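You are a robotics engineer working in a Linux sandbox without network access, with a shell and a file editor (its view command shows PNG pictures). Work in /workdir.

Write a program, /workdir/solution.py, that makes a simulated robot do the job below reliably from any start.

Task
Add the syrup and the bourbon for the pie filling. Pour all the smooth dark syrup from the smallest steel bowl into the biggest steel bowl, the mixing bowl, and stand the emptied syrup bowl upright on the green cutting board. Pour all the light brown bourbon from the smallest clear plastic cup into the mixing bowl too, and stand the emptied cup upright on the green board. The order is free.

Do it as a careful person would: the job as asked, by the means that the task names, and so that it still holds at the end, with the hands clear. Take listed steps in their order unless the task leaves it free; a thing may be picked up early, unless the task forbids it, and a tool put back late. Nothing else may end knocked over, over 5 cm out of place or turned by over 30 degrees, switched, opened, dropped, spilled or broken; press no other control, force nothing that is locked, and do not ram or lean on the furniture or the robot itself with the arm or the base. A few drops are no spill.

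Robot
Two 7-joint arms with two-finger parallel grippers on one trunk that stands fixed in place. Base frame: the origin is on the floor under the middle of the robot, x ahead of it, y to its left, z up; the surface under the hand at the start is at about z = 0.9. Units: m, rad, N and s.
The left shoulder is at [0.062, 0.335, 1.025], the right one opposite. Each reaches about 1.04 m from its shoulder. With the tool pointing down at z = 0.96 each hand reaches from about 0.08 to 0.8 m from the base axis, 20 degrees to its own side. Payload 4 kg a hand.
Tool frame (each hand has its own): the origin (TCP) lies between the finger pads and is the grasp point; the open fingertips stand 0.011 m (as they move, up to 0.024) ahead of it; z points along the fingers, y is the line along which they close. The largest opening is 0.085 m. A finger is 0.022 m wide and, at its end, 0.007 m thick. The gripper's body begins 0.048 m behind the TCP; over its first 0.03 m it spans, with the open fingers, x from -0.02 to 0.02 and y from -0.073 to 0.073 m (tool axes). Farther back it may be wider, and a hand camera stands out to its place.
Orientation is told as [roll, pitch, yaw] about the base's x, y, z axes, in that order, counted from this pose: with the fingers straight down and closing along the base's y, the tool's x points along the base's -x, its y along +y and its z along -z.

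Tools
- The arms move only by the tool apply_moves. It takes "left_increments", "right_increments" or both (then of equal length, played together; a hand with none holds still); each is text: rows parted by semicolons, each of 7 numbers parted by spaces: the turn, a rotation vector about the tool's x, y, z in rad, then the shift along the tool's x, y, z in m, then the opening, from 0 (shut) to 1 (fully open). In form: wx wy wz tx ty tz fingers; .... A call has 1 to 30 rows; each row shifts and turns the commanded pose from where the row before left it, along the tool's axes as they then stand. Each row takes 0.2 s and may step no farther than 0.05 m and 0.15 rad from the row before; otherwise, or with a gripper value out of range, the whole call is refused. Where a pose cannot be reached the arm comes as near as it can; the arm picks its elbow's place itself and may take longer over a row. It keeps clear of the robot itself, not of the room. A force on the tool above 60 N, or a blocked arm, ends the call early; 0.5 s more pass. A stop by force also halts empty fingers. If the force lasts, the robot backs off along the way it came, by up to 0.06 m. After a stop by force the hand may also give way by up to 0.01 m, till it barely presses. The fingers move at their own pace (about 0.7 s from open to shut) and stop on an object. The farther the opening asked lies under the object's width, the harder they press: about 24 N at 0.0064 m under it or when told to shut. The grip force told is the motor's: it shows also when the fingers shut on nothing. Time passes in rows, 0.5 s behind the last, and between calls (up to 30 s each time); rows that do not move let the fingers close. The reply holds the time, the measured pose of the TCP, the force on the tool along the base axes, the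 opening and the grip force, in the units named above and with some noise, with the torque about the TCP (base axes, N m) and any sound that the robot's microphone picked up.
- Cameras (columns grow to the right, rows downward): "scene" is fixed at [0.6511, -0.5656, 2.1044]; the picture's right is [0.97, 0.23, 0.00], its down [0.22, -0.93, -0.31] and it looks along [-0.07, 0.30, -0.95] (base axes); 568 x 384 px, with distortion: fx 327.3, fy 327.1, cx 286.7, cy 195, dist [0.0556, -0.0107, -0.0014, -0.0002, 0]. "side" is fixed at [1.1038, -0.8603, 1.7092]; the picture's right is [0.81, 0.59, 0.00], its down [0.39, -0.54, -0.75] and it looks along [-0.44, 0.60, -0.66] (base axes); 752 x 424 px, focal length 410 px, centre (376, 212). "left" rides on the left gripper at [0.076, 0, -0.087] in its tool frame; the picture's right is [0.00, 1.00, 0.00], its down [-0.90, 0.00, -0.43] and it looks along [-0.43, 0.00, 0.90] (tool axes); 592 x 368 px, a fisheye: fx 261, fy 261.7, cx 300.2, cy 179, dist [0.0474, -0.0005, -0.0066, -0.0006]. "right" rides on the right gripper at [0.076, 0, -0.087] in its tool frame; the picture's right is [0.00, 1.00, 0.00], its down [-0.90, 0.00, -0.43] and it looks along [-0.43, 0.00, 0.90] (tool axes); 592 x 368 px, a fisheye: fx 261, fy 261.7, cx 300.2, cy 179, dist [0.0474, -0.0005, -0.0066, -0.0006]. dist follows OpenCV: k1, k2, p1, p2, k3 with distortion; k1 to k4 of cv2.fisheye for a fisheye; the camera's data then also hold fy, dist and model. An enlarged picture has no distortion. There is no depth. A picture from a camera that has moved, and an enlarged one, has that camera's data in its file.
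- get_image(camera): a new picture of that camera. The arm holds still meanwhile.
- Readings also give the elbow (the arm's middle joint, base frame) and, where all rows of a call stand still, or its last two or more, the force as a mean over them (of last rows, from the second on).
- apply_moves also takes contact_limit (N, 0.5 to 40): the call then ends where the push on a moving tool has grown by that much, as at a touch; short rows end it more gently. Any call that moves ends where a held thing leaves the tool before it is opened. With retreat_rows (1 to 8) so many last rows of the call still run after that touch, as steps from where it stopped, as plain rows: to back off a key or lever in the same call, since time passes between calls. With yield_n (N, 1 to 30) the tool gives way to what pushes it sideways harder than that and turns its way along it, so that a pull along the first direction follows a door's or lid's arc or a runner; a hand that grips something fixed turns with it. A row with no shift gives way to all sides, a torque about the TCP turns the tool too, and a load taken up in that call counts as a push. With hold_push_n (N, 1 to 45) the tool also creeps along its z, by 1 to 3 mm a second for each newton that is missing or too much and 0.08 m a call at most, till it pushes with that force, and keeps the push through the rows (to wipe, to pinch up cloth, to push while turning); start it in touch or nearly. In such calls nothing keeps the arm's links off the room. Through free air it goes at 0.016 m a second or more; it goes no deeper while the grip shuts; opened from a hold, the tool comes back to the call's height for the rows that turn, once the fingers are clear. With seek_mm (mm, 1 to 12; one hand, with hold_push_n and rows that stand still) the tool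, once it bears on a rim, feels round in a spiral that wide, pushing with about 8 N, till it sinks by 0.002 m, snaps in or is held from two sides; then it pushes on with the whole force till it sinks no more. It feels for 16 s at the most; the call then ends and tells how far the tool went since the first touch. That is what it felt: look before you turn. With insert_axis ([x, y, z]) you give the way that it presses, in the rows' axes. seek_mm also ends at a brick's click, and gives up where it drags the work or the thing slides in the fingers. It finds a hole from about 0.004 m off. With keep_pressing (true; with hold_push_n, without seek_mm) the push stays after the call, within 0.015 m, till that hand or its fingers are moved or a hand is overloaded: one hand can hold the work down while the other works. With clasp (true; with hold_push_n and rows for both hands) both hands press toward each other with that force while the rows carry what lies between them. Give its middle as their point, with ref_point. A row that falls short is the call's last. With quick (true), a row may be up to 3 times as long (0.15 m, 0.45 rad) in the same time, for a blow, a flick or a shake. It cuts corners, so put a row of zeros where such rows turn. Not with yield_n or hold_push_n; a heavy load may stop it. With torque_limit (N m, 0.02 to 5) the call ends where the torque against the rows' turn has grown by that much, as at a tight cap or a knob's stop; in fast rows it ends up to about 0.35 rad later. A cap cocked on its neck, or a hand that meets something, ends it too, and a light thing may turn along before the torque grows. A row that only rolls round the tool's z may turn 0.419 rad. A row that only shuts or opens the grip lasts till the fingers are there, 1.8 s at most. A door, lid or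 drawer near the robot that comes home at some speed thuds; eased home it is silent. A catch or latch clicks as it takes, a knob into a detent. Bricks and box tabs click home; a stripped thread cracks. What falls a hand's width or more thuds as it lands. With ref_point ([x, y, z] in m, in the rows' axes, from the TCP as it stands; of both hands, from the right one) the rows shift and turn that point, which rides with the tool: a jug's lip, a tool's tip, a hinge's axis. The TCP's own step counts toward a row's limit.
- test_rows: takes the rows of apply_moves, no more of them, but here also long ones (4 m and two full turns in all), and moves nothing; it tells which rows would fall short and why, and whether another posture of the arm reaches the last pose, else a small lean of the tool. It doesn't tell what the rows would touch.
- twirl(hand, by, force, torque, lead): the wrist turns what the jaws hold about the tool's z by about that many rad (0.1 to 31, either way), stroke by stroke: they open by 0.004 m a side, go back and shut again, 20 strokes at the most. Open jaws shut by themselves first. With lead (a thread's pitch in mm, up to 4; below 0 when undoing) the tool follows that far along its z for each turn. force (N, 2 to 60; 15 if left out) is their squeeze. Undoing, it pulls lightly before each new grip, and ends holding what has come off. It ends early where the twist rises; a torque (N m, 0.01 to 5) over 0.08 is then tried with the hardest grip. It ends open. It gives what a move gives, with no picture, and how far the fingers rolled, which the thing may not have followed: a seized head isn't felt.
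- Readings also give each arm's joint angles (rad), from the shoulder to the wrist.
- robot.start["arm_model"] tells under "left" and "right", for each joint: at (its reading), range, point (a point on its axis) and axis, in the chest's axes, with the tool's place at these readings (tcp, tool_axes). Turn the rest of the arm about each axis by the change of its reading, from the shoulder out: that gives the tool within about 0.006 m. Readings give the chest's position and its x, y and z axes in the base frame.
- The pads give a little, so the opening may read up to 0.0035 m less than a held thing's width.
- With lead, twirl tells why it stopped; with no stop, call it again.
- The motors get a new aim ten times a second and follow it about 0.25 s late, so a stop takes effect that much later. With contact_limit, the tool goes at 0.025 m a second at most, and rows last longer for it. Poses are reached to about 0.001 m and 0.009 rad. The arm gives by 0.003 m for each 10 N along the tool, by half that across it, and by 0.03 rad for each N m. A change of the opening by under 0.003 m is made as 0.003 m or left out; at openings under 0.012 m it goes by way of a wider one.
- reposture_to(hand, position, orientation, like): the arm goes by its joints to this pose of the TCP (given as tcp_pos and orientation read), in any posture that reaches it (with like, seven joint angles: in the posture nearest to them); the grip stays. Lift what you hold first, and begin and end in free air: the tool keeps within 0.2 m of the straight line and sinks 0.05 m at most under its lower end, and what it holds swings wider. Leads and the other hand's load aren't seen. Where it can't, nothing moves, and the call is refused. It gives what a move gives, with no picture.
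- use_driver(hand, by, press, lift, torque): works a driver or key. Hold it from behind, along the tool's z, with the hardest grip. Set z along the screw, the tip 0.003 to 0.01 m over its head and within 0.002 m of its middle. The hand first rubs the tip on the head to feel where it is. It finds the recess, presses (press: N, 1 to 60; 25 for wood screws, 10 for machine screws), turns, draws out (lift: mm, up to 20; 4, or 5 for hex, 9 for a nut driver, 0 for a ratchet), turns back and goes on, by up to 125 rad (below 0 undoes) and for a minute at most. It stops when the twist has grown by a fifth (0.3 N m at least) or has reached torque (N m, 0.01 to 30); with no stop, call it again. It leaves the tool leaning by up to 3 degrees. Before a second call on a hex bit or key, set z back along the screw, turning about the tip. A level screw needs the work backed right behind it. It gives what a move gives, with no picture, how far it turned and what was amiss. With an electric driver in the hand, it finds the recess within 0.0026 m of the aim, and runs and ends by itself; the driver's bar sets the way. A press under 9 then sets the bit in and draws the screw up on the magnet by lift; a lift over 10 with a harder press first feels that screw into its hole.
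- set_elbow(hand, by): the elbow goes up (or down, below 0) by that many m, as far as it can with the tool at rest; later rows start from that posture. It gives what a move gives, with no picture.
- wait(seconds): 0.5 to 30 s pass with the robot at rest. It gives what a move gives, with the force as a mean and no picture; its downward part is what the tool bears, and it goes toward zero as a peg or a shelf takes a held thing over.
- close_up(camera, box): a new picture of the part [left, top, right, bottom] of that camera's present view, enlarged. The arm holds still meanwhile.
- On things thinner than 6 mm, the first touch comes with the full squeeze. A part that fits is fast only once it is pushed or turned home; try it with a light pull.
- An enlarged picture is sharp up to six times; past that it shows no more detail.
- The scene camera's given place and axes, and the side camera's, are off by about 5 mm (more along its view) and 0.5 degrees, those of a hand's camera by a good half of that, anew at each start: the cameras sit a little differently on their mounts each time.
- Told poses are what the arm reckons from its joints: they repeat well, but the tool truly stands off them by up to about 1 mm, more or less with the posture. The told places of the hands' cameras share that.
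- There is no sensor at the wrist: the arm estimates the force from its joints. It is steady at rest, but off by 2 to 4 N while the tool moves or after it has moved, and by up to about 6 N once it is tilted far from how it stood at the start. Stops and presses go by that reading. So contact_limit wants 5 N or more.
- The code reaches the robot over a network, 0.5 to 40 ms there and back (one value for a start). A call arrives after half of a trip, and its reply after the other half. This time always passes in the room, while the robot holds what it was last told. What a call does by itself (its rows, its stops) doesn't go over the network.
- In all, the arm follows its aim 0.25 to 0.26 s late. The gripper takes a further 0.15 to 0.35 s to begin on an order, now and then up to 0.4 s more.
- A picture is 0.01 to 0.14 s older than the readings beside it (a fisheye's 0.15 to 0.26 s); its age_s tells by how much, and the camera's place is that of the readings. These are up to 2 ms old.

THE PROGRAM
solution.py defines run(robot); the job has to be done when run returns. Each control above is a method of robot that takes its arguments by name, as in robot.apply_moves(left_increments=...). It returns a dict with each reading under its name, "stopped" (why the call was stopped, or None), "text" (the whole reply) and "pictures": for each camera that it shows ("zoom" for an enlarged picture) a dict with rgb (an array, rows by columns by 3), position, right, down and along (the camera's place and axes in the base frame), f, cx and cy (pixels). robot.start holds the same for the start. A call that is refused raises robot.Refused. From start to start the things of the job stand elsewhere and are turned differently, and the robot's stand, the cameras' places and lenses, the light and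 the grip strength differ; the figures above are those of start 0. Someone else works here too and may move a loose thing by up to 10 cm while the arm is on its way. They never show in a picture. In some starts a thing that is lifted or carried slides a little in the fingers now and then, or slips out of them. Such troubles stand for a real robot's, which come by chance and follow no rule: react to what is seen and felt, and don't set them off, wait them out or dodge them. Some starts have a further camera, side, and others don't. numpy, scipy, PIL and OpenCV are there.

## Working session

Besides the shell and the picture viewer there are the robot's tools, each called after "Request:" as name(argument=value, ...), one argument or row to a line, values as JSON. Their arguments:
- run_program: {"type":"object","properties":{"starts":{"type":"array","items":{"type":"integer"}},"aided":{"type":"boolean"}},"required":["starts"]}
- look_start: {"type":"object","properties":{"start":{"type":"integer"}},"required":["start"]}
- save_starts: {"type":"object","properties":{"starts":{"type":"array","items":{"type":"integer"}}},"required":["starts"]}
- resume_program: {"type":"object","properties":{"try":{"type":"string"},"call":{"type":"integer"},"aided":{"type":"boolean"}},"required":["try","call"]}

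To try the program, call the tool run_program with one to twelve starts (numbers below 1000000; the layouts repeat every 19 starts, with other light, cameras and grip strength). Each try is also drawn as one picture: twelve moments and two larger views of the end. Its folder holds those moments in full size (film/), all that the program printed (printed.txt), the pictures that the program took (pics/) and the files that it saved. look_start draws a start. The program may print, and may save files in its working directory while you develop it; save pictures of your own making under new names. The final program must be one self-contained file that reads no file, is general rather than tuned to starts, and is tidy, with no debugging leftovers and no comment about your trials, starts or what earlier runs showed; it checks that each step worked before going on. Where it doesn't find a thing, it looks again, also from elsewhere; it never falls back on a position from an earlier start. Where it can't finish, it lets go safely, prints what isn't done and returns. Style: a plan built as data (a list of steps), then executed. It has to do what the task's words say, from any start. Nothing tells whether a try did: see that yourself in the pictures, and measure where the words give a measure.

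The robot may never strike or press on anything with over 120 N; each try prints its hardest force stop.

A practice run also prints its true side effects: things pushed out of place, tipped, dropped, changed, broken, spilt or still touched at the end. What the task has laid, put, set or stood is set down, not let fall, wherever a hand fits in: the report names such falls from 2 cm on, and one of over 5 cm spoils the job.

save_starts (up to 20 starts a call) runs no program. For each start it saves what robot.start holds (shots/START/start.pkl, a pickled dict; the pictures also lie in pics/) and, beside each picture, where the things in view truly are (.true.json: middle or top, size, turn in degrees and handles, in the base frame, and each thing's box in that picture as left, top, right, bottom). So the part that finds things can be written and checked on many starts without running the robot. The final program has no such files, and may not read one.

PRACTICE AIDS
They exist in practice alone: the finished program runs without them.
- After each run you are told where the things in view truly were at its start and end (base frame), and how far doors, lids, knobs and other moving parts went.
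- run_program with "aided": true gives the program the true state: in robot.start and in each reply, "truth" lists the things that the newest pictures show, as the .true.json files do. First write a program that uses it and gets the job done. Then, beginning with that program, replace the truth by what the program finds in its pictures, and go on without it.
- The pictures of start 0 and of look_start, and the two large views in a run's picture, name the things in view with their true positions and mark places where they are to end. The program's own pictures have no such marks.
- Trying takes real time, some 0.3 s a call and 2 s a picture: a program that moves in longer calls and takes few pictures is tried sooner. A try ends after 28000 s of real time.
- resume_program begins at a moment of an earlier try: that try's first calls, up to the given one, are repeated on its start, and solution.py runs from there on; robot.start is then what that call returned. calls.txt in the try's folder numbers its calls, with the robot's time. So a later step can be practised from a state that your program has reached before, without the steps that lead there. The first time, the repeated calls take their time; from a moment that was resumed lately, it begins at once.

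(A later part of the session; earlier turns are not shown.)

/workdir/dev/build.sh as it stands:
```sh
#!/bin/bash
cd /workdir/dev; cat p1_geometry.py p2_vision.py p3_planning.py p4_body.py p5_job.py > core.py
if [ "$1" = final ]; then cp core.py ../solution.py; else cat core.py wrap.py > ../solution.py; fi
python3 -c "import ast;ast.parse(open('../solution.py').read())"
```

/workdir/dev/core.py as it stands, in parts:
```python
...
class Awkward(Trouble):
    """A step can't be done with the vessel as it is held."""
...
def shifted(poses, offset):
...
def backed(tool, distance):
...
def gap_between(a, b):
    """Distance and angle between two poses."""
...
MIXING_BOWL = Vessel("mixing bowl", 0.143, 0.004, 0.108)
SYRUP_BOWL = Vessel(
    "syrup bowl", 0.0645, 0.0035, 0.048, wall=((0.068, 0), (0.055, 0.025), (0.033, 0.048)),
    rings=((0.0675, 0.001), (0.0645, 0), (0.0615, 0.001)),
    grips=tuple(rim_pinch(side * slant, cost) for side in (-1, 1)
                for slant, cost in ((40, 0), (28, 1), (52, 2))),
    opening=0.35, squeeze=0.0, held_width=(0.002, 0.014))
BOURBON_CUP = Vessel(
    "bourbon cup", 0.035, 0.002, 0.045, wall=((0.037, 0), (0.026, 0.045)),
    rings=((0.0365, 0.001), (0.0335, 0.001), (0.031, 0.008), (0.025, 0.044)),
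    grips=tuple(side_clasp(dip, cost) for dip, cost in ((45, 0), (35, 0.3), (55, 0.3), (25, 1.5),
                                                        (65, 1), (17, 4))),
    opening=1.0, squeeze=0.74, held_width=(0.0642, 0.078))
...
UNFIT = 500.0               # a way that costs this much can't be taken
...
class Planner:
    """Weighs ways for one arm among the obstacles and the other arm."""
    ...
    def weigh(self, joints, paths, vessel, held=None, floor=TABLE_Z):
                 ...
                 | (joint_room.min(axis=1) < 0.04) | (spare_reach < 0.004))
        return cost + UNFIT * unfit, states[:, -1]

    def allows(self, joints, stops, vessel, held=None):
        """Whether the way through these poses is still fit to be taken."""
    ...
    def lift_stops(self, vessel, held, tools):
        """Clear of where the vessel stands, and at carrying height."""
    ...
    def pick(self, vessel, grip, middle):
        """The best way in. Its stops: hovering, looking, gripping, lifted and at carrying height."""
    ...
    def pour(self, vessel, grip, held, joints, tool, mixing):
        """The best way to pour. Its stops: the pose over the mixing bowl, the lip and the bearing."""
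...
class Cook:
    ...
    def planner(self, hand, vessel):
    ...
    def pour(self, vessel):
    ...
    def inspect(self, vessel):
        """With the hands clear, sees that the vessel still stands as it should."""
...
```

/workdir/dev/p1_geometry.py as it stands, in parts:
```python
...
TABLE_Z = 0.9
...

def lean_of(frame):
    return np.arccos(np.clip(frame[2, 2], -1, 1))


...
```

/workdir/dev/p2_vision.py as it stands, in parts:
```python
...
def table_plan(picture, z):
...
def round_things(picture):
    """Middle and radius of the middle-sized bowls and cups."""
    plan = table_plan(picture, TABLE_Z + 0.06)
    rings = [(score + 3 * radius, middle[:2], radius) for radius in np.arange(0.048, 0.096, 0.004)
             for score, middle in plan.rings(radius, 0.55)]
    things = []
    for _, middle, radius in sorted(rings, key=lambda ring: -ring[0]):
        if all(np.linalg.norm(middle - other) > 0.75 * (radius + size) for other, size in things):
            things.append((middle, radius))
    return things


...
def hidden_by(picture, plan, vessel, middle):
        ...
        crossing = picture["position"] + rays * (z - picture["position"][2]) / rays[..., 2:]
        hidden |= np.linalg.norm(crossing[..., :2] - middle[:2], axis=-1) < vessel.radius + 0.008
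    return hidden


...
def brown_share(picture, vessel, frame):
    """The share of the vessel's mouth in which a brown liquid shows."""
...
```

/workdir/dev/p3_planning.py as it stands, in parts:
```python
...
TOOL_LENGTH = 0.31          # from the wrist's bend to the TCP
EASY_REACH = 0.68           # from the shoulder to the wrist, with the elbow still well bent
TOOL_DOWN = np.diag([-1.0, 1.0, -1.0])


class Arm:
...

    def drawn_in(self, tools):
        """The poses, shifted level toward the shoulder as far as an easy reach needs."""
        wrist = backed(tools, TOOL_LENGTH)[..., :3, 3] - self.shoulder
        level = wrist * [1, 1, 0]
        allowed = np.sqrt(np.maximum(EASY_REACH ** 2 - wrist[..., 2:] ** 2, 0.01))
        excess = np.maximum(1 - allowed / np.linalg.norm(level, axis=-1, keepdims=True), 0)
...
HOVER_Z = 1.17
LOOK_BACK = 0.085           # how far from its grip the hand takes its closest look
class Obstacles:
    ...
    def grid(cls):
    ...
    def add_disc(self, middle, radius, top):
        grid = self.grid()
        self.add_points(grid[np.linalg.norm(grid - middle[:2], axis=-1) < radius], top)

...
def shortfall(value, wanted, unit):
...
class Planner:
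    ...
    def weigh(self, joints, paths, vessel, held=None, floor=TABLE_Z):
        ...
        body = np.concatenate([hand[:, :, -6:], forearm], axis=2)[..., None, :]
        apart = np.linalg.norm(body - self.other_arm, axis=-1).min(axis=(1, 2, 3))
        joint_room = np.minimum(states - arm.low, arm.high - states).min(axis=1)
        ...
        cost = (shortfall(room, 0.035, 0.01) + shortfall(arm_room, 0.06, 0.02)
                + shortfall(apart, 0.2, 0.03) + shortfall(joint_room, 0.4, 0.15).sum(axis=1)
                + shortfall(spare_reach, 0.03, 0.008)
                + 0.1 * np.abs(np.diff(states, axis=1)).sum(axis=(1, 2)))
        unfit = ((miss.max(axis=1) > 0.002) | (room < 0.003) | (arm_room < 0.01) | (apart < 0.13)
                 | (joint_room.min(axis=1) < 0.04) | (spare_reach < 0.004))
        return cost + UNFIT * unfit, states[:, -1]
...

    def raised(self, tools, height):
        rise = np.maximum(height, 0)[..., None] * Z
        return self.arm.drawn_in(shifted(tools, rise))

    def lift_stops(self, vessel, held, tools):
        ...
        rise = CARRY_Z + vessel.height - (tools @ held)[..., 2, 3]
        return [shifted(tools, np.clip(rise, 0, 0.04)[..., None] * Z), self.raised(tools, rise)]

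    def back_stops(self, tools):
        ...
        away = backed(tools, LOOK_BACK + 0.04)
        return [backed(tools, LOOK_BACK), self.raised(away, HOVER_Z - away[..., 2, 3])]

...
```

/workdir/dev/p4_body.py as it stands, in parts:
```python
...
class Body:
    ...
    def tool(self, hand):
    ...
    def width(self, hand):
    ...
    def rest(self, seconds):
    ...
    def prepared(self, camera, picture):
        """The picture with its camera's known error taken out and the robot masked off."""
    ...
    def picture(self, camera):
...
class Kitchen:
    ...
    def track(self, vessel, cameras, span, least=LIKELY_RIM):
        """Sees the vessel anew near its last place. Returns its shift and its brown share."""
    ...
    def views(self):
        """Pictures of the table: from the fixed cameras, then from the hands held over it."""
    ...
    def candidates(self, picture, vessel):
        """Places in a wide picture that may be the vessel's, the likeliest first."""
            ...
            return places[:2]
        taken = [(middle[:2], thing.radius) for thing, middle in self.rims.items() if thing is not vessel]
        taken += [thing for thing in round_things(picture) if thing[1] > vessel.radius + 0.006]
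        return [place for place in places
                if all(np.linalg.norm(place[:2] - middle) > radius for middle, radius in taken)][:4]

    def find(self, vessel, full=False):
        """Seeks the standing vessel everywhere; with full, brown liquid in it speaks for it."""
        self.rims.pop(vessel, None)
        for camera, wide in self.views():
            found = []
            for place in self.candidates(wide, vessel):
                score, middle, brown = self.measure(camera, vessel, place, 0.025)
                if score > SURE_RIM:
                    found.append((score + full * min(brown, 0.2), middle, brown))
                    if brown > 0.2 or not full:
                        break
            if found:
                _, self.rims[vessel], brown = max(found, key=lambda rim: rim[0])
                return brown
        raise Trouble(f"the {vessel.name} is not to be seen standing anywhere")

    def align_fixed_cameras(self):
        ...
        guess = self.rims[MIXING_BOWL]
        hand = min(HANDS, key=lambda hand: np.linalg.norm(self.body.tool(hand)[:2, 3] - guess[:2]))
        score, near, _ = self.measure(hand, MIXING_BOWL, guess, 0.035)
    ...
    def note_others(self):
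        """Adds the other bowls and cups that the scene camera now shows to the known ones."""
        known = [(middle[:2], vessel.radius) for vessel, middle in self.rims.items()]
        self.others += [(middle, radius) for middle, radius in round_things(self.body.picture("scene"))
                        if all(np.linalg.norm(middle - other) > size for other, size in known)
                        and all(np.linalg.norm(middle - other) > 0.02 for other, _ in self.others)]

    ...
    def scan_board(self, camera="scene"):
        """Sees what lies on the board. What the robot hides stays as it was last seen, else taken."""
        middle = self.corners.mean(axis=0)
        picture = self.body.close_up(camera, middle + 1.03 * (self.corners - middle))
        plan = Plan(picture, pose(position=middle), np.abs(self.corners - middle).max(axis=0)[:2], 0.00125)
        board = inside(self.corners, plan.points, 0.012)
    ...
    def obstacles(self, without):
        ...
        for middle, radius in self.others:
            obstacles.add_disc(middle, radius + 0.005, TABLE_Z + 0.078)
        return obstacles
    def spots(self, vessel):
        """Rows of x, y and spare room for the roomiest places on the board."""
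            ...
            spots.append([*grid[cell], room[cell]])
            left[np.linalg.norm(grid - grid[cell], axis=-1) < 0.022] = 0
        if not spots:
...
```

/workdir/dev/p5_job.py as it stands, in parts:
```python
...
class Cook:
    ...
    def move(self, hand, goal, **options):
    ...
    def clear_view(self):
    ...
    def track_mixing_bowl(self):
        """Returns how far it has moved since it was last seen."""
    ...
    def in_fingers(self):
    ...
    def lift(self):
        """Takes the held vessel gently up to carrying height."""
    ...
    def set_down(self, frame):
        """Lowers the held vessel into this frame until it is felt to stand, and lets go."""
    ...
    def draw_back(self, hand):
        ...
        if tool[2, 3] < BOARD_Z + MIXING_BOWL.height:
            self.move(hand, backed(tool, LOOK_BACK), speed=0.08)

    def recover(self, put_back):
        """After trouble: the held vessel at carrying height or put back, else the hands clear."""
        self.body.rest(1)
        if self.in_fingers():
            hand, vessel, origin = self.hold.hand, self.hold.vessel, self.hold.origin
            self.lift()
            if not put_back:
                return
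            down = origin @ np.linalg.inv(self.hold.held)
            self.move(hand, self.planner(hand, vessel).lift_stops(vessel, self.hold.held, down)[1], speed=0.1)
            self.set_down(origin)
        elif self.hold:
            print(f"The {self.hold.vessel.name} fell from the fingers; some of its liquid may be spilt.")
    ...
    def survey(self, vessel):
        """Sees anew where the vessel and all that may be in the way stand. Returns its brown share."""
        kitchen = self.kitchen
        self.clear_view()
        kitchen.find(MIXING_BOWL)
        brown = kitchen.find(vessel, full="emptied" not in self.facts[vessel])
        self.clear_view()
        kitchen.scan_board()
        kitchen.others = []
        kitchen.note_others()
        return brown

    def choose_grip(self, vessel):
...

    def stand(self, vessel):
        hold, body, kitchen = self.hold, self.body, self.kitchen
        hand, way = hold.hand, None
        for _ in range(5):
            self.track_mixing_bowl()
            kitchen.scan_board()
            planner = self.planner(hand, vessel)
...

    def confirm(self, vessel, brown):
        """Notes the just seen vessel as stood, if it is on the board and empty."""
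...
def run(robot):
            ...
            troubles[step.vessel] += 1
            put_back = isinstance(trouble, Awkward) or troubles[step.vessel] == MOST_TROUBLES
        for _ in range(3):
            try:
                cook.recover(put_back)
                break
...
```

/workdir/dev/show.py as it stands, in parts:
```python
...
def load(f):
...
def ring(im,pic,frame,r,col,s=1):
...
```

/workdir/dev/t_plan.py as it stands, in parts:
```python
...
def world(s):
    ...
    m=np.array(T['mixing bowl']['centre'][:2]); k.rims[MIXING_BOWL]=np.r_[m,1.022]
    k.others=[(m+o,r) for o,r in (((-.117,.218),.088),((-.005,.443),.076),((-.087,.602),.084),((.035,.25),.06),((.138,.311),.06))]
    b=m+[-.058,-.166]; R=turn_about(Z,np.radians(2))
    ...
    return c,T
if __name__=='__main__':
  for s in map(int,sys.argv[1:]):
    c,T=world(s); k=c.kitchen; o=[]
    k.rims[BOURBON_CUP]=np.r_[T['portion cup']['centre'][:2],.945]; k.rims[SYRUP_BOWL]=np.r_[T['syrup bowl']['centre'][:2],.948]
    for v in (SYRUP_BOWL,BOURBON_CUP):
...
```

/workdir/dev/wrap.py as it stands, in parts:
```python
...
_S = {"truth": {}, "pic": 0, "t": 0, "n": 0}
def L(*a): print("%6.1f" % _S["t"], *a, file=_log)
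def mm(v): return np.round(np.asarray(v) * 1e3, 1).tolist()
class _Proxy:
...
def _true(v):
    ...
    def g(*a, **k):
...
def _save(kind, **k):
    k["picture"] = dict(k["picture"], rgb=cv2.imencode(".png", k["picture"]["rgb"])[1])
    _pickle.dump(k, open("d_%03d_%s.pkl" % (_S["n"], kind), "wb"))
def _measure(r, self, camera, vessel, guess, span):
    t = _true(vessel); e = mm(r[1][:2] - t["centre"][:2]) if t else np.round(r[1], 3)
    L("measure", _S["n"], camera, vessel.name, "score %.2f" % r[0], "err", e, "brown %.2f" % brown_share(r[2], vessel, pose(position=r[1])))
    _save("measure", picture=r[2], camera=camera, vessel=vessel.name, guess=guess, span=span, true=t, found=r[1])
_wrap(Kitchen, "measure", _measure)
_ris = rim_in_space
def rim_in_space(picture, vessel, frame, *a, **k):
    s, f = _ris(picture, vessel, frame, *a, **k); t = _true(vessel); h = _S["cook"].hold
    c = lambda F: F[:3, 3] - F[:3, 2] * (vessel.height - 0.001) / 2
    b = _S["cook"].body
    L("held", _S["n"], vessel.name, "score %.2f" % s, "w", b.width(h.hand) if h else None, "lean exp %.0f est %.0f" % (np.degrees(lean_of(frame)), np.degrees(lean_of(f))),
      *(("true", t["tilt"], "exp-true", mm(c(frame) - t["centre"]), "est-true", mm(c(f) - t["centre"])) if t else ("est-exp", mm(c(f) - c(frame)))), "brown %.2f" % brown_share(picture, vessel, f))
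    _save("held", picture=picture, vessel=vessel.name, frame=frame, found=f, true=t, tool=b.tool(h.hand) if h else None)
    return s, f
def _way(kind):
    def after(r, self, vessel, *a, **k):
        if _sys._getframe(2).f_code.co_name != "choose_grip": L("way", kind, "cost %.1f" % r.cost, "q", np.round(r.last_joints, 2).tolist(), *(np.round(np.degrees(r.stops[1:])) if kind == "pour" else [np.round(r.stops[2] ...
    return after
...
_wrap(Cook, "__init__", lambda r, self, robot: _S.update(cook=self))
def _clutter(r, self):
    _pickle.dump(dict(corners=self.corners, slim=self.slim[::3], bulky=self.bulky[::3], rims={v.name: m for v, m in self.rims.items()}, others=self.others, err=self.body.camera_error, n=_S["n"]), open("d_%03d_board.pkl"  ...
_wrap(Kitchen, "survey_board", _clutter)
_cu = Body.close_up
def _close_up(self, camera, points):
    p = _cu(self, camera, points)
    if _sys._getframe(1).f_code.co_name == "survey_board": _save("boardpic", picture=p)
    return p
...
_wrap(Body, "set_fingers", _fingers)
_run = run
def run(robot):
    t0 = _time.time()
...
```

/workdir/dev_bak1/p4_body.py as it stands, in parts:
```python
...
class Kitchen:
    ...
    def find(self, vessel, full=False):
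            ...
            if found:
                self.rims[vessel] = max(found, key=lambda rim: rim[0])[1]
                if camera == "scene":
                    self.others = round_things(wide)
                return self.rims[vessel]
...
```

View /workdir/shots/3/pics/000_scene.png

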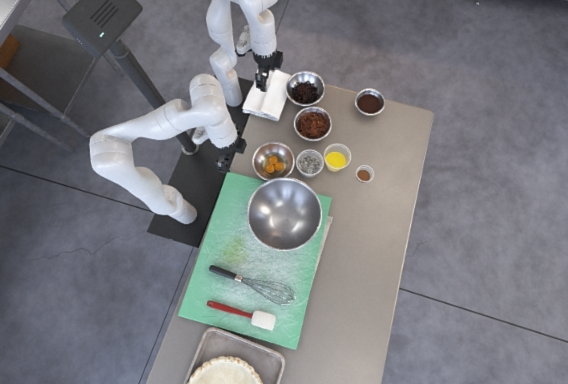

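```bash
cd /workdir/dev && python3 - <<'E'
import json,glob
for f in glob.glob('../shots/3/pics/000_scene.true.json'):
    d=json.load(open(f)); d=d if isinstance(d,list) else d['things']
    for t in d: print(t['name'],t.get('centre'),t.get('size'))
E
cat > t_why.py <<'E'
from t_plan import *
import inspect,re,textwrap
src=textwrap.dedent(inspect.getsource(Planner.weigh)).replace("return cost + UNFIT","LAST.append(dict(cost=cost,miss=miss.max(axis=1),room=room,arm=arm_room,apart=apart,jr=joint_room.min(axis=1),jw=joint_room.argmin(axis=1),spare=spare_reach,unfit=unfit)); return cost + UNFIT")
core.LAST=LAST=[]; exec(src,core.__dict__); Planner.weigh=core.weigh
def rows(d,idx,lab=None):
    for i in idx: print('   ',lab[i] if lab is not None else i,' '.join('%s %.3f'%(k,v[i]) for k,v in d.items()))
if __name__=='__main__':
    c,T=world(3); k=c.kitchen; v=BOURBON_CUP
    k.rims[BOURBON_CUP]=np.r_[T['portion cup']['centre'][:2],.945]; k.rims[SYRUP_BOWL]=np.r_[k.rims[MIXING_BOWL][:2]+[-.18,-.16],.962]
    for hand,gi in (('left',4),('right',4),('right',3),('right',5)):
        P=c.planner(hand,v); g=v.grips[gi]; LAST.clear()
        w=P.pick(v,g,k.rims[v]); print(hand,gi)
        idx=np.argsort(LAST[0]['cost']+LAST[1]['cost'])[:5]; rows(LAST[0],idx); print(); rows(LAST[1],idx)
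        if hand=='left':
            po=P.pour(v,g,np.linalg.inv(g.tool),w.last_joints,w.stops[-1],k.rims[MIXING_BOWL]); print('pour',len(LAST[2]['cost'])); rows(LAST[2],np.argsort(LAST[2]['cost'])[:8])
E
python3 t_why.py
```

```text
syrup bowl [0.738, 0.374, 0.924] [0.125, 0.125, 0.049]
mixing bowl [0.525, -0.248, 0.969] [0.281, 0.281, 0.109]
green cutting board None [0.56, 0.42]
portion cup [0.796, 0.032, 0.923] [0.07, 0.068, 0.046]
egg bowl [0.408, -0.03, 0.929] [0.171, 0.171, 0.057]
egg yolk [0.396, -0.05, 0.909] None
egg yolk [0.397, -0.009, 0.909] None
pecan bowl [0.52, 0.195, 0.926] [0.159, 0.159, 0.052]
side towel [0.275, 0.301, 0.919] None
egg yolk [0.432, -0.03, 0.909] None
chocolate chip bowl [0.438, 0.354, 0.929] [0.171, 0.171, 0.057]
sugar cup [0.56, 0.002, 0.938] [0.11, 0.107, 0.076]
left 4
    10 cost 6.644 miss 0.000 room 0.009 arm 0.181 apart 0.644 jr 0.676 jw 3.000 spare 0.030 unfit 0.000
    9 cost 6.562 miss 0.000 room 0.010 arm 0.181 apart 0.659 jr 0.662 jw 3.000 spare 0.028 unfit 0.000
    11 cost 6.683 miss 0.000 room 0.009 arm 0.182 apart 0.625 jr 0.668 jw 3.000 spare 0.028 unfit 0.000
    8 cost 6.155 miss 0.000 room 0.012 arm 0.181 apart 0.682 jr 0.621 jw 3.000 spare 0.024 unfit 0.000
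    12 cost 7.202 miss 0.000 room 0.009 arm 0.182 apart 0.607 jr 0.635 jw 3.000 spare 0.024 unfit 0.000

    10 cost 4.845 miss 0.000 room 0.019 arm 0.191 apart 0.643 jr 0.573 jw 3.000 spare 0.018 unfit 0.000
    9 cost 5.370 miss 0.000 room 0.020 arm 0.191 apart 0.656 jr 0.557 jw 3.000 spare 0.016 unfit 0.000
    11 cost 5.427 miss 0.000 room 0.019 arm 0.192 apart 0.628 jr 0.563 jw 3.000 spare 0.016 unfit 0.000
    8 cost 7.054 miss 0.000 room 0.021 arm 0.191 apart 0.676 jr 0.510 jw 3.000 spare 0.012 unfit 0.000
    12 cost 7.539 miss 0.000 room 0.019 arm 0.192 apart 0.613 jr 0.524 jw 3.000 spare 0.012 unfit 0.000
pour 10
    0 cost 52.158 miss 0.165 room 0.020 arm 0.076 apart 0.314 jr 0.000 jw 3.000 spare -0.019 unfit 1.000
    1 cost 54.096 miss 0.253 room 0.020 arm 0.105 apart 0.166 jr 0.000 jw 3.000 spare -0.018 unfit 1.000
    3 cost 54.383 miss 0.285 room 0.020 arm 0.071 apart 0.330 jr 0.000 jw 3.000 spare -0.019 unfit 1.000
    5 cost 55.734 miss 0.337 room 0.020 arm 0.030 apart 0.179 jr 0.000 jw 3.000 spare -0.018 unfit 1.000
    9 cost 59.899 miss 0.348 room 0.020 arm 0.013 apart 0.338 jr 0.000 jw 3.000 spare -0.018 unfit 1.000
    7 cost 60.027 miss 0.338 room 0.020 arm 0.018 apart 0.208 jr 0.000 jw 3.000 spare -0.020 unfit 1.000
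    2 cost 72.514 miss 0.237 room 0.020 arm -0.024 apart 0.263 jr 0.000 jw 3.000 spare -0.019 unfit 1.000
    8 cost 87.395 miss 0.320 room 0.020 arm -0.055 apart 0.284 jr 0.000 jw 3.000 spare -0.019 unfit 1.000
right 4
    9 cost 16.865 miss 0.000 room 0.013 arm 0.134 apart 0.601 jr 0.420 jw 3.000 spare 0.003 unfit 1.000
    10 cost 19.559 miss 0.000 room 0.005 arm 0.135 apart 0.620 jr 0.434 jw 3.000 spare 0.004 unfit 0.000
    11 cost 23.068 miss 0.000 room 0.002 arm 0.132 apart 0.634 jr 0.413 jw 3.000 spare 0.003 unfit 1.000
    8 cost 21.564 miss 0.000 room 0.011 arm 0.125 apart 0.584 jr 0.366 jw 3.000 spare -0.002 unfit 1.000
    12 cost 29.629 miss 0.000 room -0.002 arm 0.120 apart 0.651 jr 0.351 jw 3.000 spare -0.002 unfit 1.000

    9 cost 28.334 miss 0.000 room 0.017 arm 0.125 apart 0.604 jr 0.242 jw 3.000 spare -0.009 unfit 1.000
    10 cost 29.057 miss 0.000 room 0.010 arm 0.129 apart 0.619 jr 0.266 jw 3.000 spare -0.008 unfit 1.000
    11 cost 32.726 miss 0.000 room 0.008 arm 0.123 apart 0.632 jr 0.234 jw 3.000 spare -0.009 unfit 1.000
    8 cost 34.535 miss 0.000 room 0.020 arm 0.109 apart 0.590 jr 0.143 jw 3.000 spare -0.013 unfit 1.000
    12 cost 43.769 miss 0.000 room 0.002 arm 0.103 apart 0.642 jr 0.119 jw 3.000 spare -0.013 unfit 1.000
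right 3
    16 cost 16.869 miss 0.000 room 0.004 arm 0.006 apart 0.808 jr 0.809 jw 3.000 spare 0.052 unfit 1.000
    17 cost 19.002 miss 0.000 room 0.010 arm -0.000 apart 0.815 jr 0.515 jw 3.000 spare 0.015 unfit 1.000
    15 cost 29.016 miss 0.000 room -0.005 arm -0.011 apart 0.800 jr 0.962 jw 1.000 spare 0.086 unfit 1.000
    14 cost 41.499 miss 0.000 room -0.017 arm -0.014 apart 0.789 jr 0.998 jw 1.000 spare 0.117 unfit 1.000
    13 cost 47.004 miss 0.000 room -0.022 arm -0.014 apart 0.763 jr 0.970 jw 3.000 spare 0.142 unfit 1.000

    16 cost 14.566 miss 0.000 room 0.004 arm 0.015 apart 0.796 jr 0.721 jw 3.000 spare 0.039 unfit 0.000
    17 cost 18.406 miss 0.000 room 0.010 arm 0.008 apart 0.773 jr 0.480 jw 3.000 spare 0.012 unfit 1.000
    15 cost 25.832 miss 0.000 room -0.005 arm -0.002 apart 0.798 jr 0.848 jw 3.000 spare 0.058 unfit 1.000
    14 cost 30.706 miss 0.000 room -0.010 arm -0.004 apart 0.781 jr 1.019 jw 1.000 spare 0.087 unfit 1.000
    13 cost 35.877 miss 0.000 room -0.015 arm -0.004 apart 0.753 jr 1.050 jw 1.000 spare 0.111 unfit 1.000
right 5
    17 cost 27.437 miss 0.000 room 0.012 arm -0.030 apart 0.820 jr 0.559 jw 3.000 spare 0.020 unfit 1.000
    16 cost 36.884 miss 0.000 room -0.001 arm -0.037 apart 0.811 jr 0.781 jw 1.000 spare 0.059 unfit 1.000
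    9 cost 60.675 miss 0.000 room -0.032 arm -0.019 apart 0.384 jr 0.644 jw 3.000 spare 0.190 unfit 1.000
    15 cost 85.373 miss 0.000 room -0.040 arm -0.047 apart 0.801 jr 0.797 jw 1.000 spare 0.096 unfit 1.000
    6 cost 69.792 miss 0.000 room -0.042 arm -0.004 apart 0.286 jr 0.919 jw 1.000 spare 0.129 unfit 1.000

    17 cost 24.831 miss 0.000 room 0.012 arm -0.023 apart 0.790 jr 0.548 jw 3.000 spare 0.019 unfit 1.000
    16 cost 28.765 miss 0.000 room 0.004 arm -0.028 apart 0.811 jr 0.729 jw 3.000 spare 0.041 unfit 1.000
    9 cost 54.362 miss 0.000 room -0.029 arm -0.014 apart 0.412 jr 0.952 jw 3.000 spare 0.168 unfit 1.000
    15 cost 42.469 miss 0.000 room -0.007 arm -0.040 apart 0.801 jr 0.817 jw 1.000 spare 0.077 unfit 1.000
    6 cost 63.926 miss 0.000 room -0.040 arm 0.005 apart 0.332 jr 0.944 jw 1.000 spare 0.108 unfit 1.000
```

```bash
cd /workdir/dev && python3 - <<'E'
import re
def sub(f,a,b,n=1):
    s=open(f).read(); assert s.count(a)==n,(f,a,s.count(a)); open(f,'w').write(s.replace(a,b))
sub('p3_planning.py','''EASY_REACH = 0.68           # from the shoulder to the wrist, with the elbow still well bent
''','''EASY_REACH = 0.68           # from the shoulder to the wrist, with the elbow still well bent
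FAR_REACH = 0.70            # the same, for short moves next to a standing vessel
''')
sub('p3_planning.py','''    def drawn_in(self, tools):
        """The poses, shifted level toward the shoulder as far as an easy reach needs."""''','''    def drawn_in(self, tools, reach=EASY_REACH):
        """The poses, shifted level toward the shoulder as far as this reach needs."""''')
sub('p3_planning.py','np.maximum(EASY_REACH ** 2','np.maximum(reach ** 2')
sub('p3_planning.py','''        return [shifted(tools, np.clip(rise, 0, 0.04)[..., None] * Z), self.raised(tools, rise)]''',
'''        return [self.raised(tools, np.minimum(rise, 0.04), FAR_REACH), self.raised(tools, rise)]''')
sub('p3_planning.py','''    def raised(self, tools, height):
        rise = np.maximum(height, 0)[..., None] * Z
        return self.arm.drawn_in(shifted(tools, rise))''','''    def raised(self, tools, rise, reach=EASY_REACH):
        return self.arm.drawn_in(shifted(tools, np.maximum(rise, 0)[..., None] * Z), reach)''')
sub('p3_planning.py','''        return [backed(tools, LOOK_BACK), self.raised(away, HOVER_Z - away[..., 2, 3])]''',
'''        return [self.arm.drawn_in(backed(tools, LOOK_BACK), FAR_REACH),
                self.raised(away, HOVER_Z - away[..., 2, 3])]''')
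sub('p5_job.py','''            self.move(hand, backed(tool, LOOK_BACK), speed=0.08)''','''            self.move(hand, self.body.arms[hand].drawn_in(backed(tool, LOOK_BACK), FAR_REACH), speed=0.08)''')
E
./build.sh && python3 t_p3.py && python3 - <<'E'
import pickle,glob
for r in ('010_start3','010_start14','010_start5'):
    f=sorted(glob.glob(f'/workdir/runs/{r}/**/d_*_board.pkl',recursive=True))
    d=pickle.load(open(f[-1],'rb')); print(r,[(m.round(3).tolist(),round(float(x),3)) for m,x in d['others']])
E
```

```text
left 0 pick 1018.7 pour 2.8 heading 26 stretch 0.688 room -0.009 (np.int64(7), np.int64(8)) jr 0.71 [ 0.8  0.8  0.5  0.8  0.3  1.1 -1.1]
left 1 pick 1025.2 pour 2.9 heading -78 stretch 0.697 room -0.015 (np.int64(6), np.int64(9)) jr 0.59 [-0.2  1.  -0.8  0.8 -0.3  1.1  1.2]
left 2 pick 761.2 pour 10.2 heading 18 stretch 0.698 room -0.000 (np.int64(7), np.int64(16)) jr 0.63 [ 0.6  0.7  0.3  0.8  0.3  1.2 -0.9]
left 3 pick 1025.6 pour 2.9 heading -78 stretch 0.683 room -0.014 (np.int64(5), np.int64(7)) jr 0.70 [-0.2  1.1 -1.   0.8 -0.2  1.1  1.3]
left 4 pick 6.4 pour 552.2 heading -30 stretch 0.700 room 0.010 (np.int64(7), np.int64(16)) jr 0.59 [ 0.3  0.7 -0.1  0.8  0.   1.2  0.1]
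left 5 pick 1031.3 pour 2.9 heading -78 stretch 0.680 room -0.014 (np.int64(6), np.int64(7)) jr 0.71 [-0.3  1.2 -1.1  0.7 -0.2  1.   1.4]
right 0 pick 1017.1 pour 3.2 heading 67 stretch 0.689 room -0.006 (np.int64(7), np.int64(6)) jr 0.67 [ 0.1  0.9 -0.5  0.8 -0.2  1.   0.9]
right 1 pick 1011.8 pour 3.1 heading 75 stretch 0.689 room 0.002 (np.int64(7), np.int64(4)) jr 0.65 [-0.   1.  -0.7  0.8 -0.3  1.   1.1]
right 2 pick 760.4 pour 3.4 heading 19 stretch 0.680 room -0.000 (np.int64(7), np.int64(16)) jr 0.75 [ 0.5  0.7  0.   0.8  0.1  1.  -0.2]
right 3 pick 767.6 pour 2.9 heading 75 stretch 0.680 room 0.004 (np.int64(7), np.int64(4)) jr 0.72 [-0.1  1.1 -0.8  0.8 -0.3  0.9  1.3]
right 4 pick 19.6 pour 3.5 heading 27 stretch 0.715 room 0.003 (np.int64(9), np.int64(4)) jr 0.43 [ 0.4  0.7 -0.1  0.8  0.1  1.2 -0. ]
right 5 pick 1030.5 pour 3.0 heading 83 stretch 0.700 room 0.012 (np.int64(7), np.int64(6)) jr 0.55 [-0.2  1.2 -1.1  0.8 -0.3  1.   1.4]
010_start3 [([0.514, 0.196], 0.08), ([0.434, 0.36], 0.088), ([0.402, -0.026], 0.088), ([0.554, 0.01], 0.06), ([0.66, 0.072], 0.06), ([0.466, -0.146], 0.052)]
010_start14 [([0.466, 0.194], 0.08), ([0.356, -0.03], 0.084), ([0.388, 0.354], 0.084), ([0.606, 0.068], 0.056), ([0.504, 0.004], 0.06)]
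010_start5 [([0.528, 0.234], 0.076), ([0.446, 0.392], 0.084), ([0.416, 0.01], 0.084), ([0.664, 0.108], 0.056), ([0.562, 0.042], 0.06)]
```

```bash
cd /workdir/dev && python3 - <<'E'
import re
def sub(f,a,b,n=1):
    s=open(f).read(); assert s.count(a)==n,(f,a,s.count(a)); open(f,'w').write(s.replace(a,b))
sub('p3_planning.py','FAR_REACH = 0.70 ','FAR_REACH = 0.71 ')
sub('p2_vision.py','''    """Middle and radius of the middle-sized bowls and cups."""
    plan = table_plan(picture, TABLE_Z + 0.06)
    rings = [(score + 3 * radius, middle[:2], radius) for radius in np.arange(0.048, 0.096, 0.004)
             for score, middle in plan.rings(radius, 0.55)]
    things = []
    for _, middle, radius in sorted(rings, key=lambda ring: -ring[0]):
        if all(np.linalg.norm(middle - other) > 0.75 * (radius + size) for other, size in things):
            things.append((middle, radius))
    return things
''','''    """Middle and radius of the rims of middle-sized things: tall narrow tubs and low wide bowls."""
    rings = []
    for height, radii in ((0.076, range(48, 68, 2)), (0.056, range(68, 96, 4))):
        plan = table_plan(picture, TABLE_Z + height)
        rings += [(score + 3 * radius, middle, radius) for radius in np.array(radii) / 1000
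                  for score, middle in plan.rings(radius, 0.55)]
    things = []
    for _, middle, radius in sorted(rings, key=lambda ring: -ring[0]):
        if all(apart(middle, other) > 0.75 * (radius + size) for other, size in things):
            things.append((middle, radius))
    return things
''')
sub('p1_geometry.py','''def lean_of(frame):''','''def apart(a, b):
    """The distance between points as seen from above."""
    return np.linalg.norm(a[..., :2] - b[..., :2], axis=-1)


def lean_of(frame):''')
sub('p2_vision.py','np.linalg.norm(crossing[..., :2] - middle[:2], axis=-1)','apart(crossing, middle)')
sub('p3_planning.py','grid[np.linalg.norm(grid - middle[:2], axis=-1) < radius]','grid[apart(grid, middle) < radius]')
sub('p3_planning.py','apart = np.linalg.norm(body - self.other_arm','between_arms = np.linalg.norm(body - self.other_arm')
sub('p3_planning.py','shortfall(apart, 0.2','shortfall(between_arms, 0.2')
sub('p3_planning.py','''| (arm_room < 0.01) | (apart < 0.13)
                 | (joint_room''','''| (arm_room < 0.01)
                 | (between_arms < 0.13) | (joint_room''')
sub('p4_body.py','''        taken = [(middle[:2], thing.radius) for''','''        taken = [(middle, thing.radius) for''')
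sub('p4_body.py','''        return [place for place in places
                if all(np.linalg.norm(place[:2] - middle) > radius for middle, radius in taken)][:4]''','''        return [place for place in places
                if all(apart(place, middle) > radius for middle, radius in taken)][:4]''')
sub('p4_body.py','np.linalg.norm(self.body.tool(hand)[:2, 3] - guess[:2])','apart(self.body.tool(hand)[:3, 3], guess)')
sub('p4_body.py','''        known = [(middle[:2], vessel.radius) for vessel, middle in self.rims.items()]
        self.others += [(middle, radius) for middle, radius in round_things(self.body.picture("scene"))
                        if all(np.linalg.norm(middle - other) > size for other, size in known)
                        and all(np.linalg.norm(middle - other) > 0.02 for other, _ in self.others)]''',
'''        known = [(middle, vessel.radius) for vessel, middle in self.rims.items()]
        known += [(middle, 0.02) for middle, _ in self.others]
        self.others += [(middle, radius) for middle, radius in round_things(self.body.picture("scene"))
                        if all(apart(middle, other) > size for other, size in known)]''')
sub('p4_body.py','obstacles.add_disc(middle, radius + 0.005, TABLE_Z + 0.078)','obstacles.add_disc(middle, radius + 0.003, middle[2] + 0.002)')
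sub('p4_body.py','left[np.linalg.norm(grid - grid[cell], axis=-1) < 0.022]','left[apart(grid, grid[cell]) < 0.022]')
sub('t_plan.py',"k.others=[(m+o,r) for o,r in (((-.117,.218),.088),((-.005,.443),.076),((-.087,.602),.084),((.035,.25),.06),((.138,.311),.06))]",
"k.others=[(np.r_[m+o,.976 if r<.07 else .956],r) for o,r in (((-.117,.218),.088),((-.005,.443),.08),((-.087,.602),.088),((.035,.25),.058),((.138,.311),.058))]")
sub('t_why.py','apart=apart','apart=between_arms')
E
./build.sh && python3 t_p3.py | grep -v "pick 10\|pick 7"
cat > t_round.py <<'E'
from t_plan import *
for s in map(int,sys.argv[1:]):
    c,T=world(s); st=c.body.robot.start; c.body.state=st
    p=c.body.prepared('scene',st['pictures']['scene']); t=time.time(); th=round_things(p); t=time.time()-t
    m=np.array(T['mixing bowl']['centre'][:2]); true={'egg':m+(-.117,.218),'pec':m+(-.005,.443),'choc':m+(-.087,.602),'sug':m+(.035,.25),'but':m+(.138,.311),'syr':np.array(T['syrup bowl']['centre'][:2]),'mix':m}
    o=[]
    for mid,r in th:
        n=min(true,key=lambda n:apart(true[n],mid)); o.append('%s %s r%.0f'%(n,((mid[:2]-true[n])*1e3).round().astype(int).tolist(),r*1e3))
    print(s,'%.1fs'%t,' | '.join(sorted(o)))
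E
python3 t_round.py $(seq 0 18)
```

```text
left 4 pick 6.7 pour 552.2 heading -22 stretch 0.702 room 0.010 (np.int64(7), np.int64(16)) jr 0.57 [ 0.3  0.7 -0.1  0.8  0.1  1.2 -0. ]
right 0 pick 15.7 pour 3.2 heading 75 stretch 0.710 room 0.004 (np.int64(7), np.int64(6)) jr 0.47 [ 0.   0.9 -0.6  0.8 -0.2  1.1  1. ]
right 1 pick 9.3 pour 3.1 heading 75 stretch 0.689 room 0.006 (np.int64(7), np.int64(6)) jr 0.65 [-0.   1.  -0.7  0.8 -0.3  1.   1.1]
right 4 pick 17.5 pour 3.5 heading 27 stretch 0.715 room 0.009 (np.int64(7), np.int64(8)) jr 0.43 [ 0.4  0.7 -0.1  0.8  0.1  1.2 -0. ]
0 1.2s but [5, 5] r58 | choc [0, 6] r88 | egg [6, 2] r88 | mix [-365, -126] r48 | pec [2, 1] r80 | sug [6, 0] r60 | syr [-1, -10] r62
1 1.0s but [9, 7] r50 | choc [4, 12] r84 | egg [4, 10] r88 | pec [4, 11] r80 | sug [10, 8] r58 | syr [7, 7] r60
2 1.0s but [-3, -11] r56 | choc [-4, -16] r84 | egg [0, -14] r84 | mix [-331, -94] r48 | pec [-2, -15] r80 | sug [-2, -14] r58 | syr [-8, -28] r60
3 1.0s but [11, 15] r58 | choc [10, 20] r88 | egg [8, 16] r88 | mix [-375, -98] r48 | pec [8, 15] r80 | sug [10, 10] r60 | syr [6, 2] r62
4 1.0s but [3, 3] r56 | choc [6, 4] r84 | egg [2, 2] r84 | pec [4, 3] r80 | sug [4, 2] r58 | syr [6, -6] r60
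5 1.0s but [-3, 5] r56 | choc [-2, 2] r84 | egg [-2, 2] r84 | pec [0, 1] r76 | sug [-2, 2] r58 | syr [-2, -1] r60
6 1.1s but [-1, 1] r56 | choc [2, -2] r84 | egg [-2, -2] r84 | mix [-375, -116] r48 | pec [-2, -1] r80 | sug [-2, -4] r60 | syr [0, -14] r60
7 1.1s but [13, -1] r58 | choc [14, -2] r88 | egg [16, -4] r84 | mix [-355, -78] r48 | pec [12, -3] r80 | sug [14, -2] r58 | syr [7, -15] r62
8 1.0s but [-3, 3] r58 | choc [-4, 10] r88 | egg [-264, -282] r48 | egg [-8, 6] r88 | pec [-4, 5] r80 | sug [-4, 2] r60 | syr [-8, -12] r62
9 1.0s but [-11, -3] r50 | choc [-10, -4] r84 | egg [-10, -6] r84 | pec [-8, -5] r76 | sug [-8, -6] r58 | syr [-13, -8] r60
10 1.0s but [5, 5] r56 | choc [0, 4] r88 | egg [6, 2] r88 | mix [-385, -124] r48 | pec [2, 1] r80 | sug [4, 0] r60 | syr [-4, -13] r62
11 1.0s but [-5, -3] r58 | choc [-6, 0] r84 | egg [-274, -272] r48 | egg [-8, -4] r84 | pec [-6, -1] r80 | sug [-6, -4] r60 | syr [-6, -23] r58
12 1.0s but [-3, 5] r48 | choc [-2, 2] r84 | egg [-2, 6] r84 | pec [-2, 3] r76 | sug [-2, 4] r58 | syr [-10, 0] r60
13 1.0s but [9, -5] r56 | choc [12, -8] r84 | egg [-228, -222] r48 | egg [10, -6] r84 | pec [10, -5] r80 | sug [10, -6] r58 | syr [10, -11] r60
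14 1.0s but [-11, 3] r58 | choc [-12, 6] r84 | egg [-16, 6] r88 | pec [-14, 3] r80 | sug [-10, 2] r58 | syr [-11, -5] r58
15 1.0s but [1, -7] r56 | choc [-2, -10] r84 | egg [0, -10] r88 | pec [0, -11] r80 | sug [2, -12] r60 | syr [-4, -23] r62
16 1.0s but [-7, 9] r58 | choc [-10, 10] r88 | choc [-310, -26] r76 | egg [-6, 6] r84 | pec [-8, 9] r80 | sug [-2, 2] r54 | syr [-3, -3] r58
17 1.0s but [-5, -1] r58 | choc [-6, 2] r84 | egg [-6, -2] r84 | pec [-2, -1] r76 | sug [-4, -2] r60 | syr [0, -7] r58
18 1.0s but [7, -3] r56 | choc [6, -6] r84 | egg [8, -2] r88 | pec [8, -5] r80 | sug [8, -4] r58 | syr [2, -23] r62
```

```bash
cd /workdir/dev && python3 - <<'E'
import re
def sub(f,a,b,n=1):
    s=open(f).read(); assert s.count(a)==n,(f,a,s.count(a)); open(f,'w').write(s.replace(a,b))
sub('p2_vision.py','''            things.append((middle, radius))
    return things''','''            things.append((middle, max(radius, 0.058)))
    return things''')
sub('p4_body.py','''        """Seeks the standing vessel everywhere; with full, brown liquid in it speaks for it."""
        self.rims.pop(vessel, None)
        for camera, wide in self.views():
            found = []
            for place in self.candidates(wide, vessel):
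''','''        """Seeks the standing vessel everywhere; with full, brown liquid in it speaks for it."""
        last = [self.rims.pop(vessel)] if vessel in self.rims else []
        for camera, wide in self.views():
            found = []
            for place in last + self.candidates(wide, vessel):
''')
sub('p4_body.py','''                _, self.rims[vessel], brown = max(found, key=lambda rim: rim[0])
                return brown
''','''                self.rims[vessel] = max(found, key=lambda rim: rim[0])[1]
                return
''')
sub('p4_body.py','''middle, brown))
                    if brown''','''middle))
                    if brown''')
sub('p5_job.py','''        """Sees anew where the vessel and all that may be in the way stand. Returns its brown share."""
        kitchen = self.kitchen
        self.clear_view()
        kitchen.find(MIXING_BOWL)
        brown = kitchen.find(vessel, full="emptied" not in self.facts[vessel])
        self.clear_view()
        kitchen.scan_board()
        kitchen.others = []
        kitchen.note_others()
        return brown
''','''        """Sees anew where the vessel and all that may be in its way stand."""
        kitchen = self.kitchen
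        self.clear_view()
        kitchen.find(MIXING_BOWL)
        for thing in (SYRUP_BOWL, BOURBON_CUP):
            try:
                kitchen.find(thing, full="emptied" not in self.facts[thing])
            except Trouble:
                if thing is vessel:
                    raise
        self.clear_view()
        kitchen.scan_board()
        kitchen.others = []
        kitchen.note_others()
''')
sub('p5_job.py','''    def recover(self, put_back):
        """After trouble: the held vessel at carrying height or put back, else the hands clear."""
        self.body.rest(1)
        if self.in_fingers():
            hand, vessel, origin = self.hold.hand, self.hold.vessel, self.hold.origin
            self.lift()
            if not put_back:
                return
            down = origin @ np.linalg.inv(self.hold.held)
            self.move(hand, self.planner(hand, vessel).lift_stops(vessel, self.hold.held, down)[1], speed=0.1)
            self.set_down(origin)
''','''    def put_on_board(self):
        """Stands the held vessel on a place that is still seen to be free when the hand is over it."""
        hold, body, kitchen = self.hold, self.body, self.kitchen
        hand, vessel, way = hold.hand, hold.vessel, None
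        for _ in range(5):
            self.track_mixing_bowl()
            kitchen.scan_board()
            planner, joints = self.planner(hand, vessel), body.joints(hand)
            if way and planner.allows(joints, way.stops, vessel, hold.held):
                return self.set_down(frame)
            way = planner.stand(vessel, hold.held, joints, body.tool(hand), kitchen.spots(vessel))
            if way.cost >= UNFIT:
                break
            frame = way.stops[-1] @ hold.held
            self.move(hand, way.stops[0], speed=0.12)
        raise Awkward(f"no free place on the board is in reach for the {vessel.name}")

    def put_back(self):
        """Stands the held vessel where it was taken up."""
        hold = self.hold
        down = hold.origin @ np.linalg.inv(hold.held)
        _, high = self.planner(hold.hand, hold.vessel).lift_stops(hold.vessel, hold.held, down)
        self.move(hold.hand, high, speed=0.1)
        self.set_down(hold.origin)

    def recover(self, take_anew):
        """After trouble: the vessel held on at carrying height, or else stood and the hands clear."""
        self.body.rest(1)
        if self.in_fingers():
            self.lift()
            if not take_anew:
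                return
            try:
                self.put_on_board()
            except Awkward:
                self.put_back()
''')
s=open('p5_job.py').read()
a=s.index('    def stand(self, vessel):'); b=s.index('    def confirm(')
s=s[:a]+'''    def stand(self, vessel):
        hand = self.hold.hand
        self.put_on_board()
        self.confirm(vessel, self.kitchen.track(vessel, [hand], 0.025)[1])

'''+s[b:]
s=s.replace("put_back = isinstance","take_anew = isinstance").replace("cook.recover(put_back)","cook.recover(take_anew)")
open('p5_job.py','w').write(s)

s=open('wrap.py').read()
a=s.index('def _measure('); b=s.index('def _way(')
s=s[:a]+'''def _measure(r, self, camera, vessel, guess, span):
    t = _true(vessel); e = mm(r[1][:2] - t["centre"][:2]) if t else np.round(r[1], 3)
    L("measure", _S["n"], camera, vessel.name, "span %.0f" % (span * 1e3), "score %.2f" % r[0], "err", e, "brown %.2f" % r[2])
    _save("measure", picture=_S["last"], camera=camera, vessel=vessel.name, guess=guess, span=span, true=t, found=r[1])
_wrap(Kitchen, "measure", _measure)
_sif = seat_in_fingers
def seat_in_fingers(picture, vessel, tool, held):
    s, seat = _sif(picture, vessel, tool, held); t = _true(vessel); h = _S["cook"].hold
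    frame, f = tool @ held, tool @ seat
    c = lambda F: F[:3, 3] - F[:3, 2] * (vessel.height - 0.001) / 2
    b = _S["cook"].body
    L("held", _S["n"], vessel.name, "score %.2f" % s, "w", b.width(h.hand) if h else None, "lean exp %.0f est %.0f" % (np.degrees(lean_of(frame)), np.degrees(lean_of(f))),
      *(("true", t["tilt"], "exp-true", mm(c(frame) - t["centre"]), "est-true", mm(c(f) - t["centre"])) if t else ("est-exp", mm(c(f) - c(frame)))), "brown %.2f" % brown_share(picture, vessel, f),
      "gap %.0f mm %.0f deg" % tuple(np.array(gap_between(np.linalg.inv(held), np.linalg.inv(seat))) * [1e3, 57.3]))
    _save("held", picture=picture, vessel=vessel.name, frame=frame, found=f, true=t, tool=tool)
    return s, seat
'''+s[b:]
s=s.replace('''_wrap(Kitchen, "survey_board", _clutter)''','''_wrap(Kitchen, "scan_board", _clutter)''').replace('''== "survey_board": _save("boardpic", picture=p)''','''== "scan_board": _save("boardpic", picture=p)
    _S["last"] = p''')
s=s.replace('''def _clutter(r, self):''','''def _clutter(r, self, *a):
    L("board", _S["n"], "slim", len(self.slim), "bulky", len(self.bulky), "corners", np.round(self.corners[:, :2], 3).tolist())''')
s=s.replace('''rgb=cv2.imencode(".png", k["picture"]["rgb"])[1])''','''rgb=cv2.imencode(".png", k["picture"]["rgb"])[1], open=cv2.imencode(".png", k["picture"]["open"])[1])''')
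s=s.replace('''_run = run
''','''_wrap(Kitchen, "note_others", lambda r, self: L("others", [(np.round(m[:2], 3).tolist(), round(float(x), 3)) for m, x in self.others]))
_wrap(Planner, "allows", lambda r, *a, **k: r or L("NOT ALLOWED"))
_print = print
def print(*a, **k):
    if "file" not in k: L("PRINT", *a)
    _print(*a, **k)
_run = run
''')
open('wrap.py','w').write(s)
E
./build.sh && cat show.py && python3 t_plan.py $(seq 0 18)
```

```text
import sys,pickle,cv2,numpy as np
from core import *
V={v.name:v for v in (SYRUP_BOWL,BOURBON_CUP,MIXING_BOWL)}
def load(f):
    d=pickle.load(open(f,'rb')); d['picture']=dict(d['picture'],rgb=cv2.imdecode(d['picture']['rgb'],1)); return d
def ring(im,pic,frame,r,col,s=1):
    for p in project(pic,carried(frame,circle(r,0,60)))*s: cv2.circle(im,tuple(int(x) for x in p),1,col,-1)
def montage(ims,cols,w,out='v.png'):
    ims=[cv2.resize(im,(w,int(im.shape[0]*w/im.shape[1])),interpolation=cv2.INTER_AREA) for im in ims]
    rows=[]
    for i in range(0,len(ims),cols):
        r=ims[i:i+cols]; h=max(x.shape[0] for x in r)
        r=[np.pad(x,((0,h-x.shape[0]),(0,0),(0,0))) for x in r]
        r+= [np.zeros_like(r[0])]*(cols-len(r)); rows.append(np.hstack(r))
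    cv2.imwrite(out,np.vstack(rows))
if __name__=='__main__':
    ims=[]
    for f in sys.argv[3:]:
        d=load(f); pic=d['picture']; im=pic['rgb'][...,::-1].copy(); v=V[d['vessel']]
        fr=d['found'] if np.shape(d['found'])==(4,4) else pose(position=d['found'])
        ring(im,pic,fr,v.rim,(0,0,255))
        if 'frame' in d: ring(im,pic,d['frame'],v.rim,(0,255,0))
        elif d['true']: ring(im,pic,pose(position=[*d['true']['centre'][:2],fr[2,3]]),v.rim,(0,255,0))
        cv2.putText(im,f.split('/')[-2][4:]+' '+f.split('/')[-1][2:5],(5,25),0,0.8,(0,255,255),2)
        ims.append(im)
    montage(ims,int(sys.argv[1]),int(sys.argv[2]))
0 l0 pick 0.2 pour 3.1 stand 0.3 at [-0.18 -0.16] room 33 (3s) | l0 pick 0.1 pour 3.2 stand 0.3 at [-0.23 -0.02] room 40 (2s)
1 l0 pick 0.1 pour 3.0 stand 0.3 at [-0.18 -0.16] room 33 (2s) | r2 pick 2.0 pour 3.4 stand 1.4 at [-0.22  0.05] room 44 (2s)
2 l0 pick 0.1 pour 3.0 stand 1.3 at [-0.23  0.06] room 26 (2s) | l0 pick 0.1 pour 3.2 stand 0.4 at [-0.22 -0.2 ] room 36 (2s)
3 l0 pick 0.1 pour 3.1 stand 0.3 at [-0.18 -0.16] room 33 (2s) | r1 pick 9.3 pour 3.1 stand 5.8 at [-0.23 -0.35] room 18 (2s)
4 r0 pick 0.1 pour 3.4 stand 1.1 at [-0.22 -0.11] room 31 (5s) | r0 pick 0.1 pour 3.2 stand 4.7 at [-0.23 -0.35] room 18 (2s)
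5 l0 pick 0.2 pour 3.1 stand 0.3 at [-0.19 -0.17] room 36 (2s) | r0 pick 0.1 pour 3.4 stand 6.1 at [-0.23 -0.35] room 18 (2s)
6 l0 pick 0.1 pour 3.0 stand 0.3 at [-0.19 -0.17] room 36 (2s) | l0 pick 0.1 pour 3.0 stand 0.6 at [-0.23 -0.  ] room 40 (1s)
7 l0 pick 0.1 pour 3.0 stand 0.3 at [-0.19 -0.16] room 33 (2s) | r4 pick 1.9 pour 3.5 stand 0.6 at [-0.22  0.05] room 44 (2s)
8 l0 pick 0.1 pour 3.0 stand 0.3 at [-0.19 -0.17] room 36 (4s) | r2 pick 0.9 pour 3.2 stand 1.7 at [-0.22  0.05] room 44 (2s)
9 l0 pick 0.2 pour 3.1 stand 1.5 at [-0.23  0.06] room 26 (3s) | r0 pick 0.1 pour 3.3 stand 1.2 at [-0.15 -0.16] room 36 (2s)
10 l0 pick 0.2 pour 3.0 stand 0.4 at [-0.18 -0.16] room 33 (2s) | r1 pick 1.2 pour 3.2 stand 1.0 at [-0.23  0.02] room 40 (1s)
11 l0 pick 0.2 pour 2.9 stand 0.3 at [-0.19 -0.17] room 36 (3s) | r3 pick 2.2 pour 3.2 stand 2.4 at [-0.23  0.02] room 40 (1s)
12 l0 pick 0.2 pour 3.1 stand 0.3 at [-0.19 -0.17] room 36 (2s) | r1 pick 3.9 pour 3.2 stand 5.8 at [-0.23 -0.35] room 18 (1s)
13 l0 pick 0.1 pour 3.0 stand 0.3 at [-0.19 -0.17] room 36 (2s) | r2 pick 0.4 pour 3.4 stand 2.0 at [-0.22  0.05] room 44 (2s)
14 l0 pick 0.1 pour 3.0 stand 1.3 at [-0.23  0.06] room 26 (2s) | l0 pick 0.1 pour 3.2 stand 0.4 at [-0.22 -0.2 ] room 36 (2s)
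15 l0 pick 0.1 pour 3.0 stand 1.5 at [-0.23  0.06] room 26 (2s) | r0 pick 0.1 pour 3.2 stand 0.8 at [-0.15 -0.16] room 36 (2s)
16 l3 pick 0.1 pour 3.3 stand 0.7 at [-0.22 -0.17] room 29 (2s) | r1 pick 1.2 pour 3.3 stand 1.4 at [-0.22  0.04] room 44 (1s)
17 l0 pick 0.1 pour 3.0 stand 1.5 at [-0.23  0.06] room 26 (2s) | r0 pick 2.7 pour 3.3 stand 1.1 at [-0.15 -0.16] room 36 (1s)
18 l0 pick 0.1 pour 3.0 stand 0.4 at [-0.18 -0.16] room 33 (2s) | r2 pick 0.4 pour 3.5 stand 1.4 at [-0.22  0.05] room 44 (1s)
```

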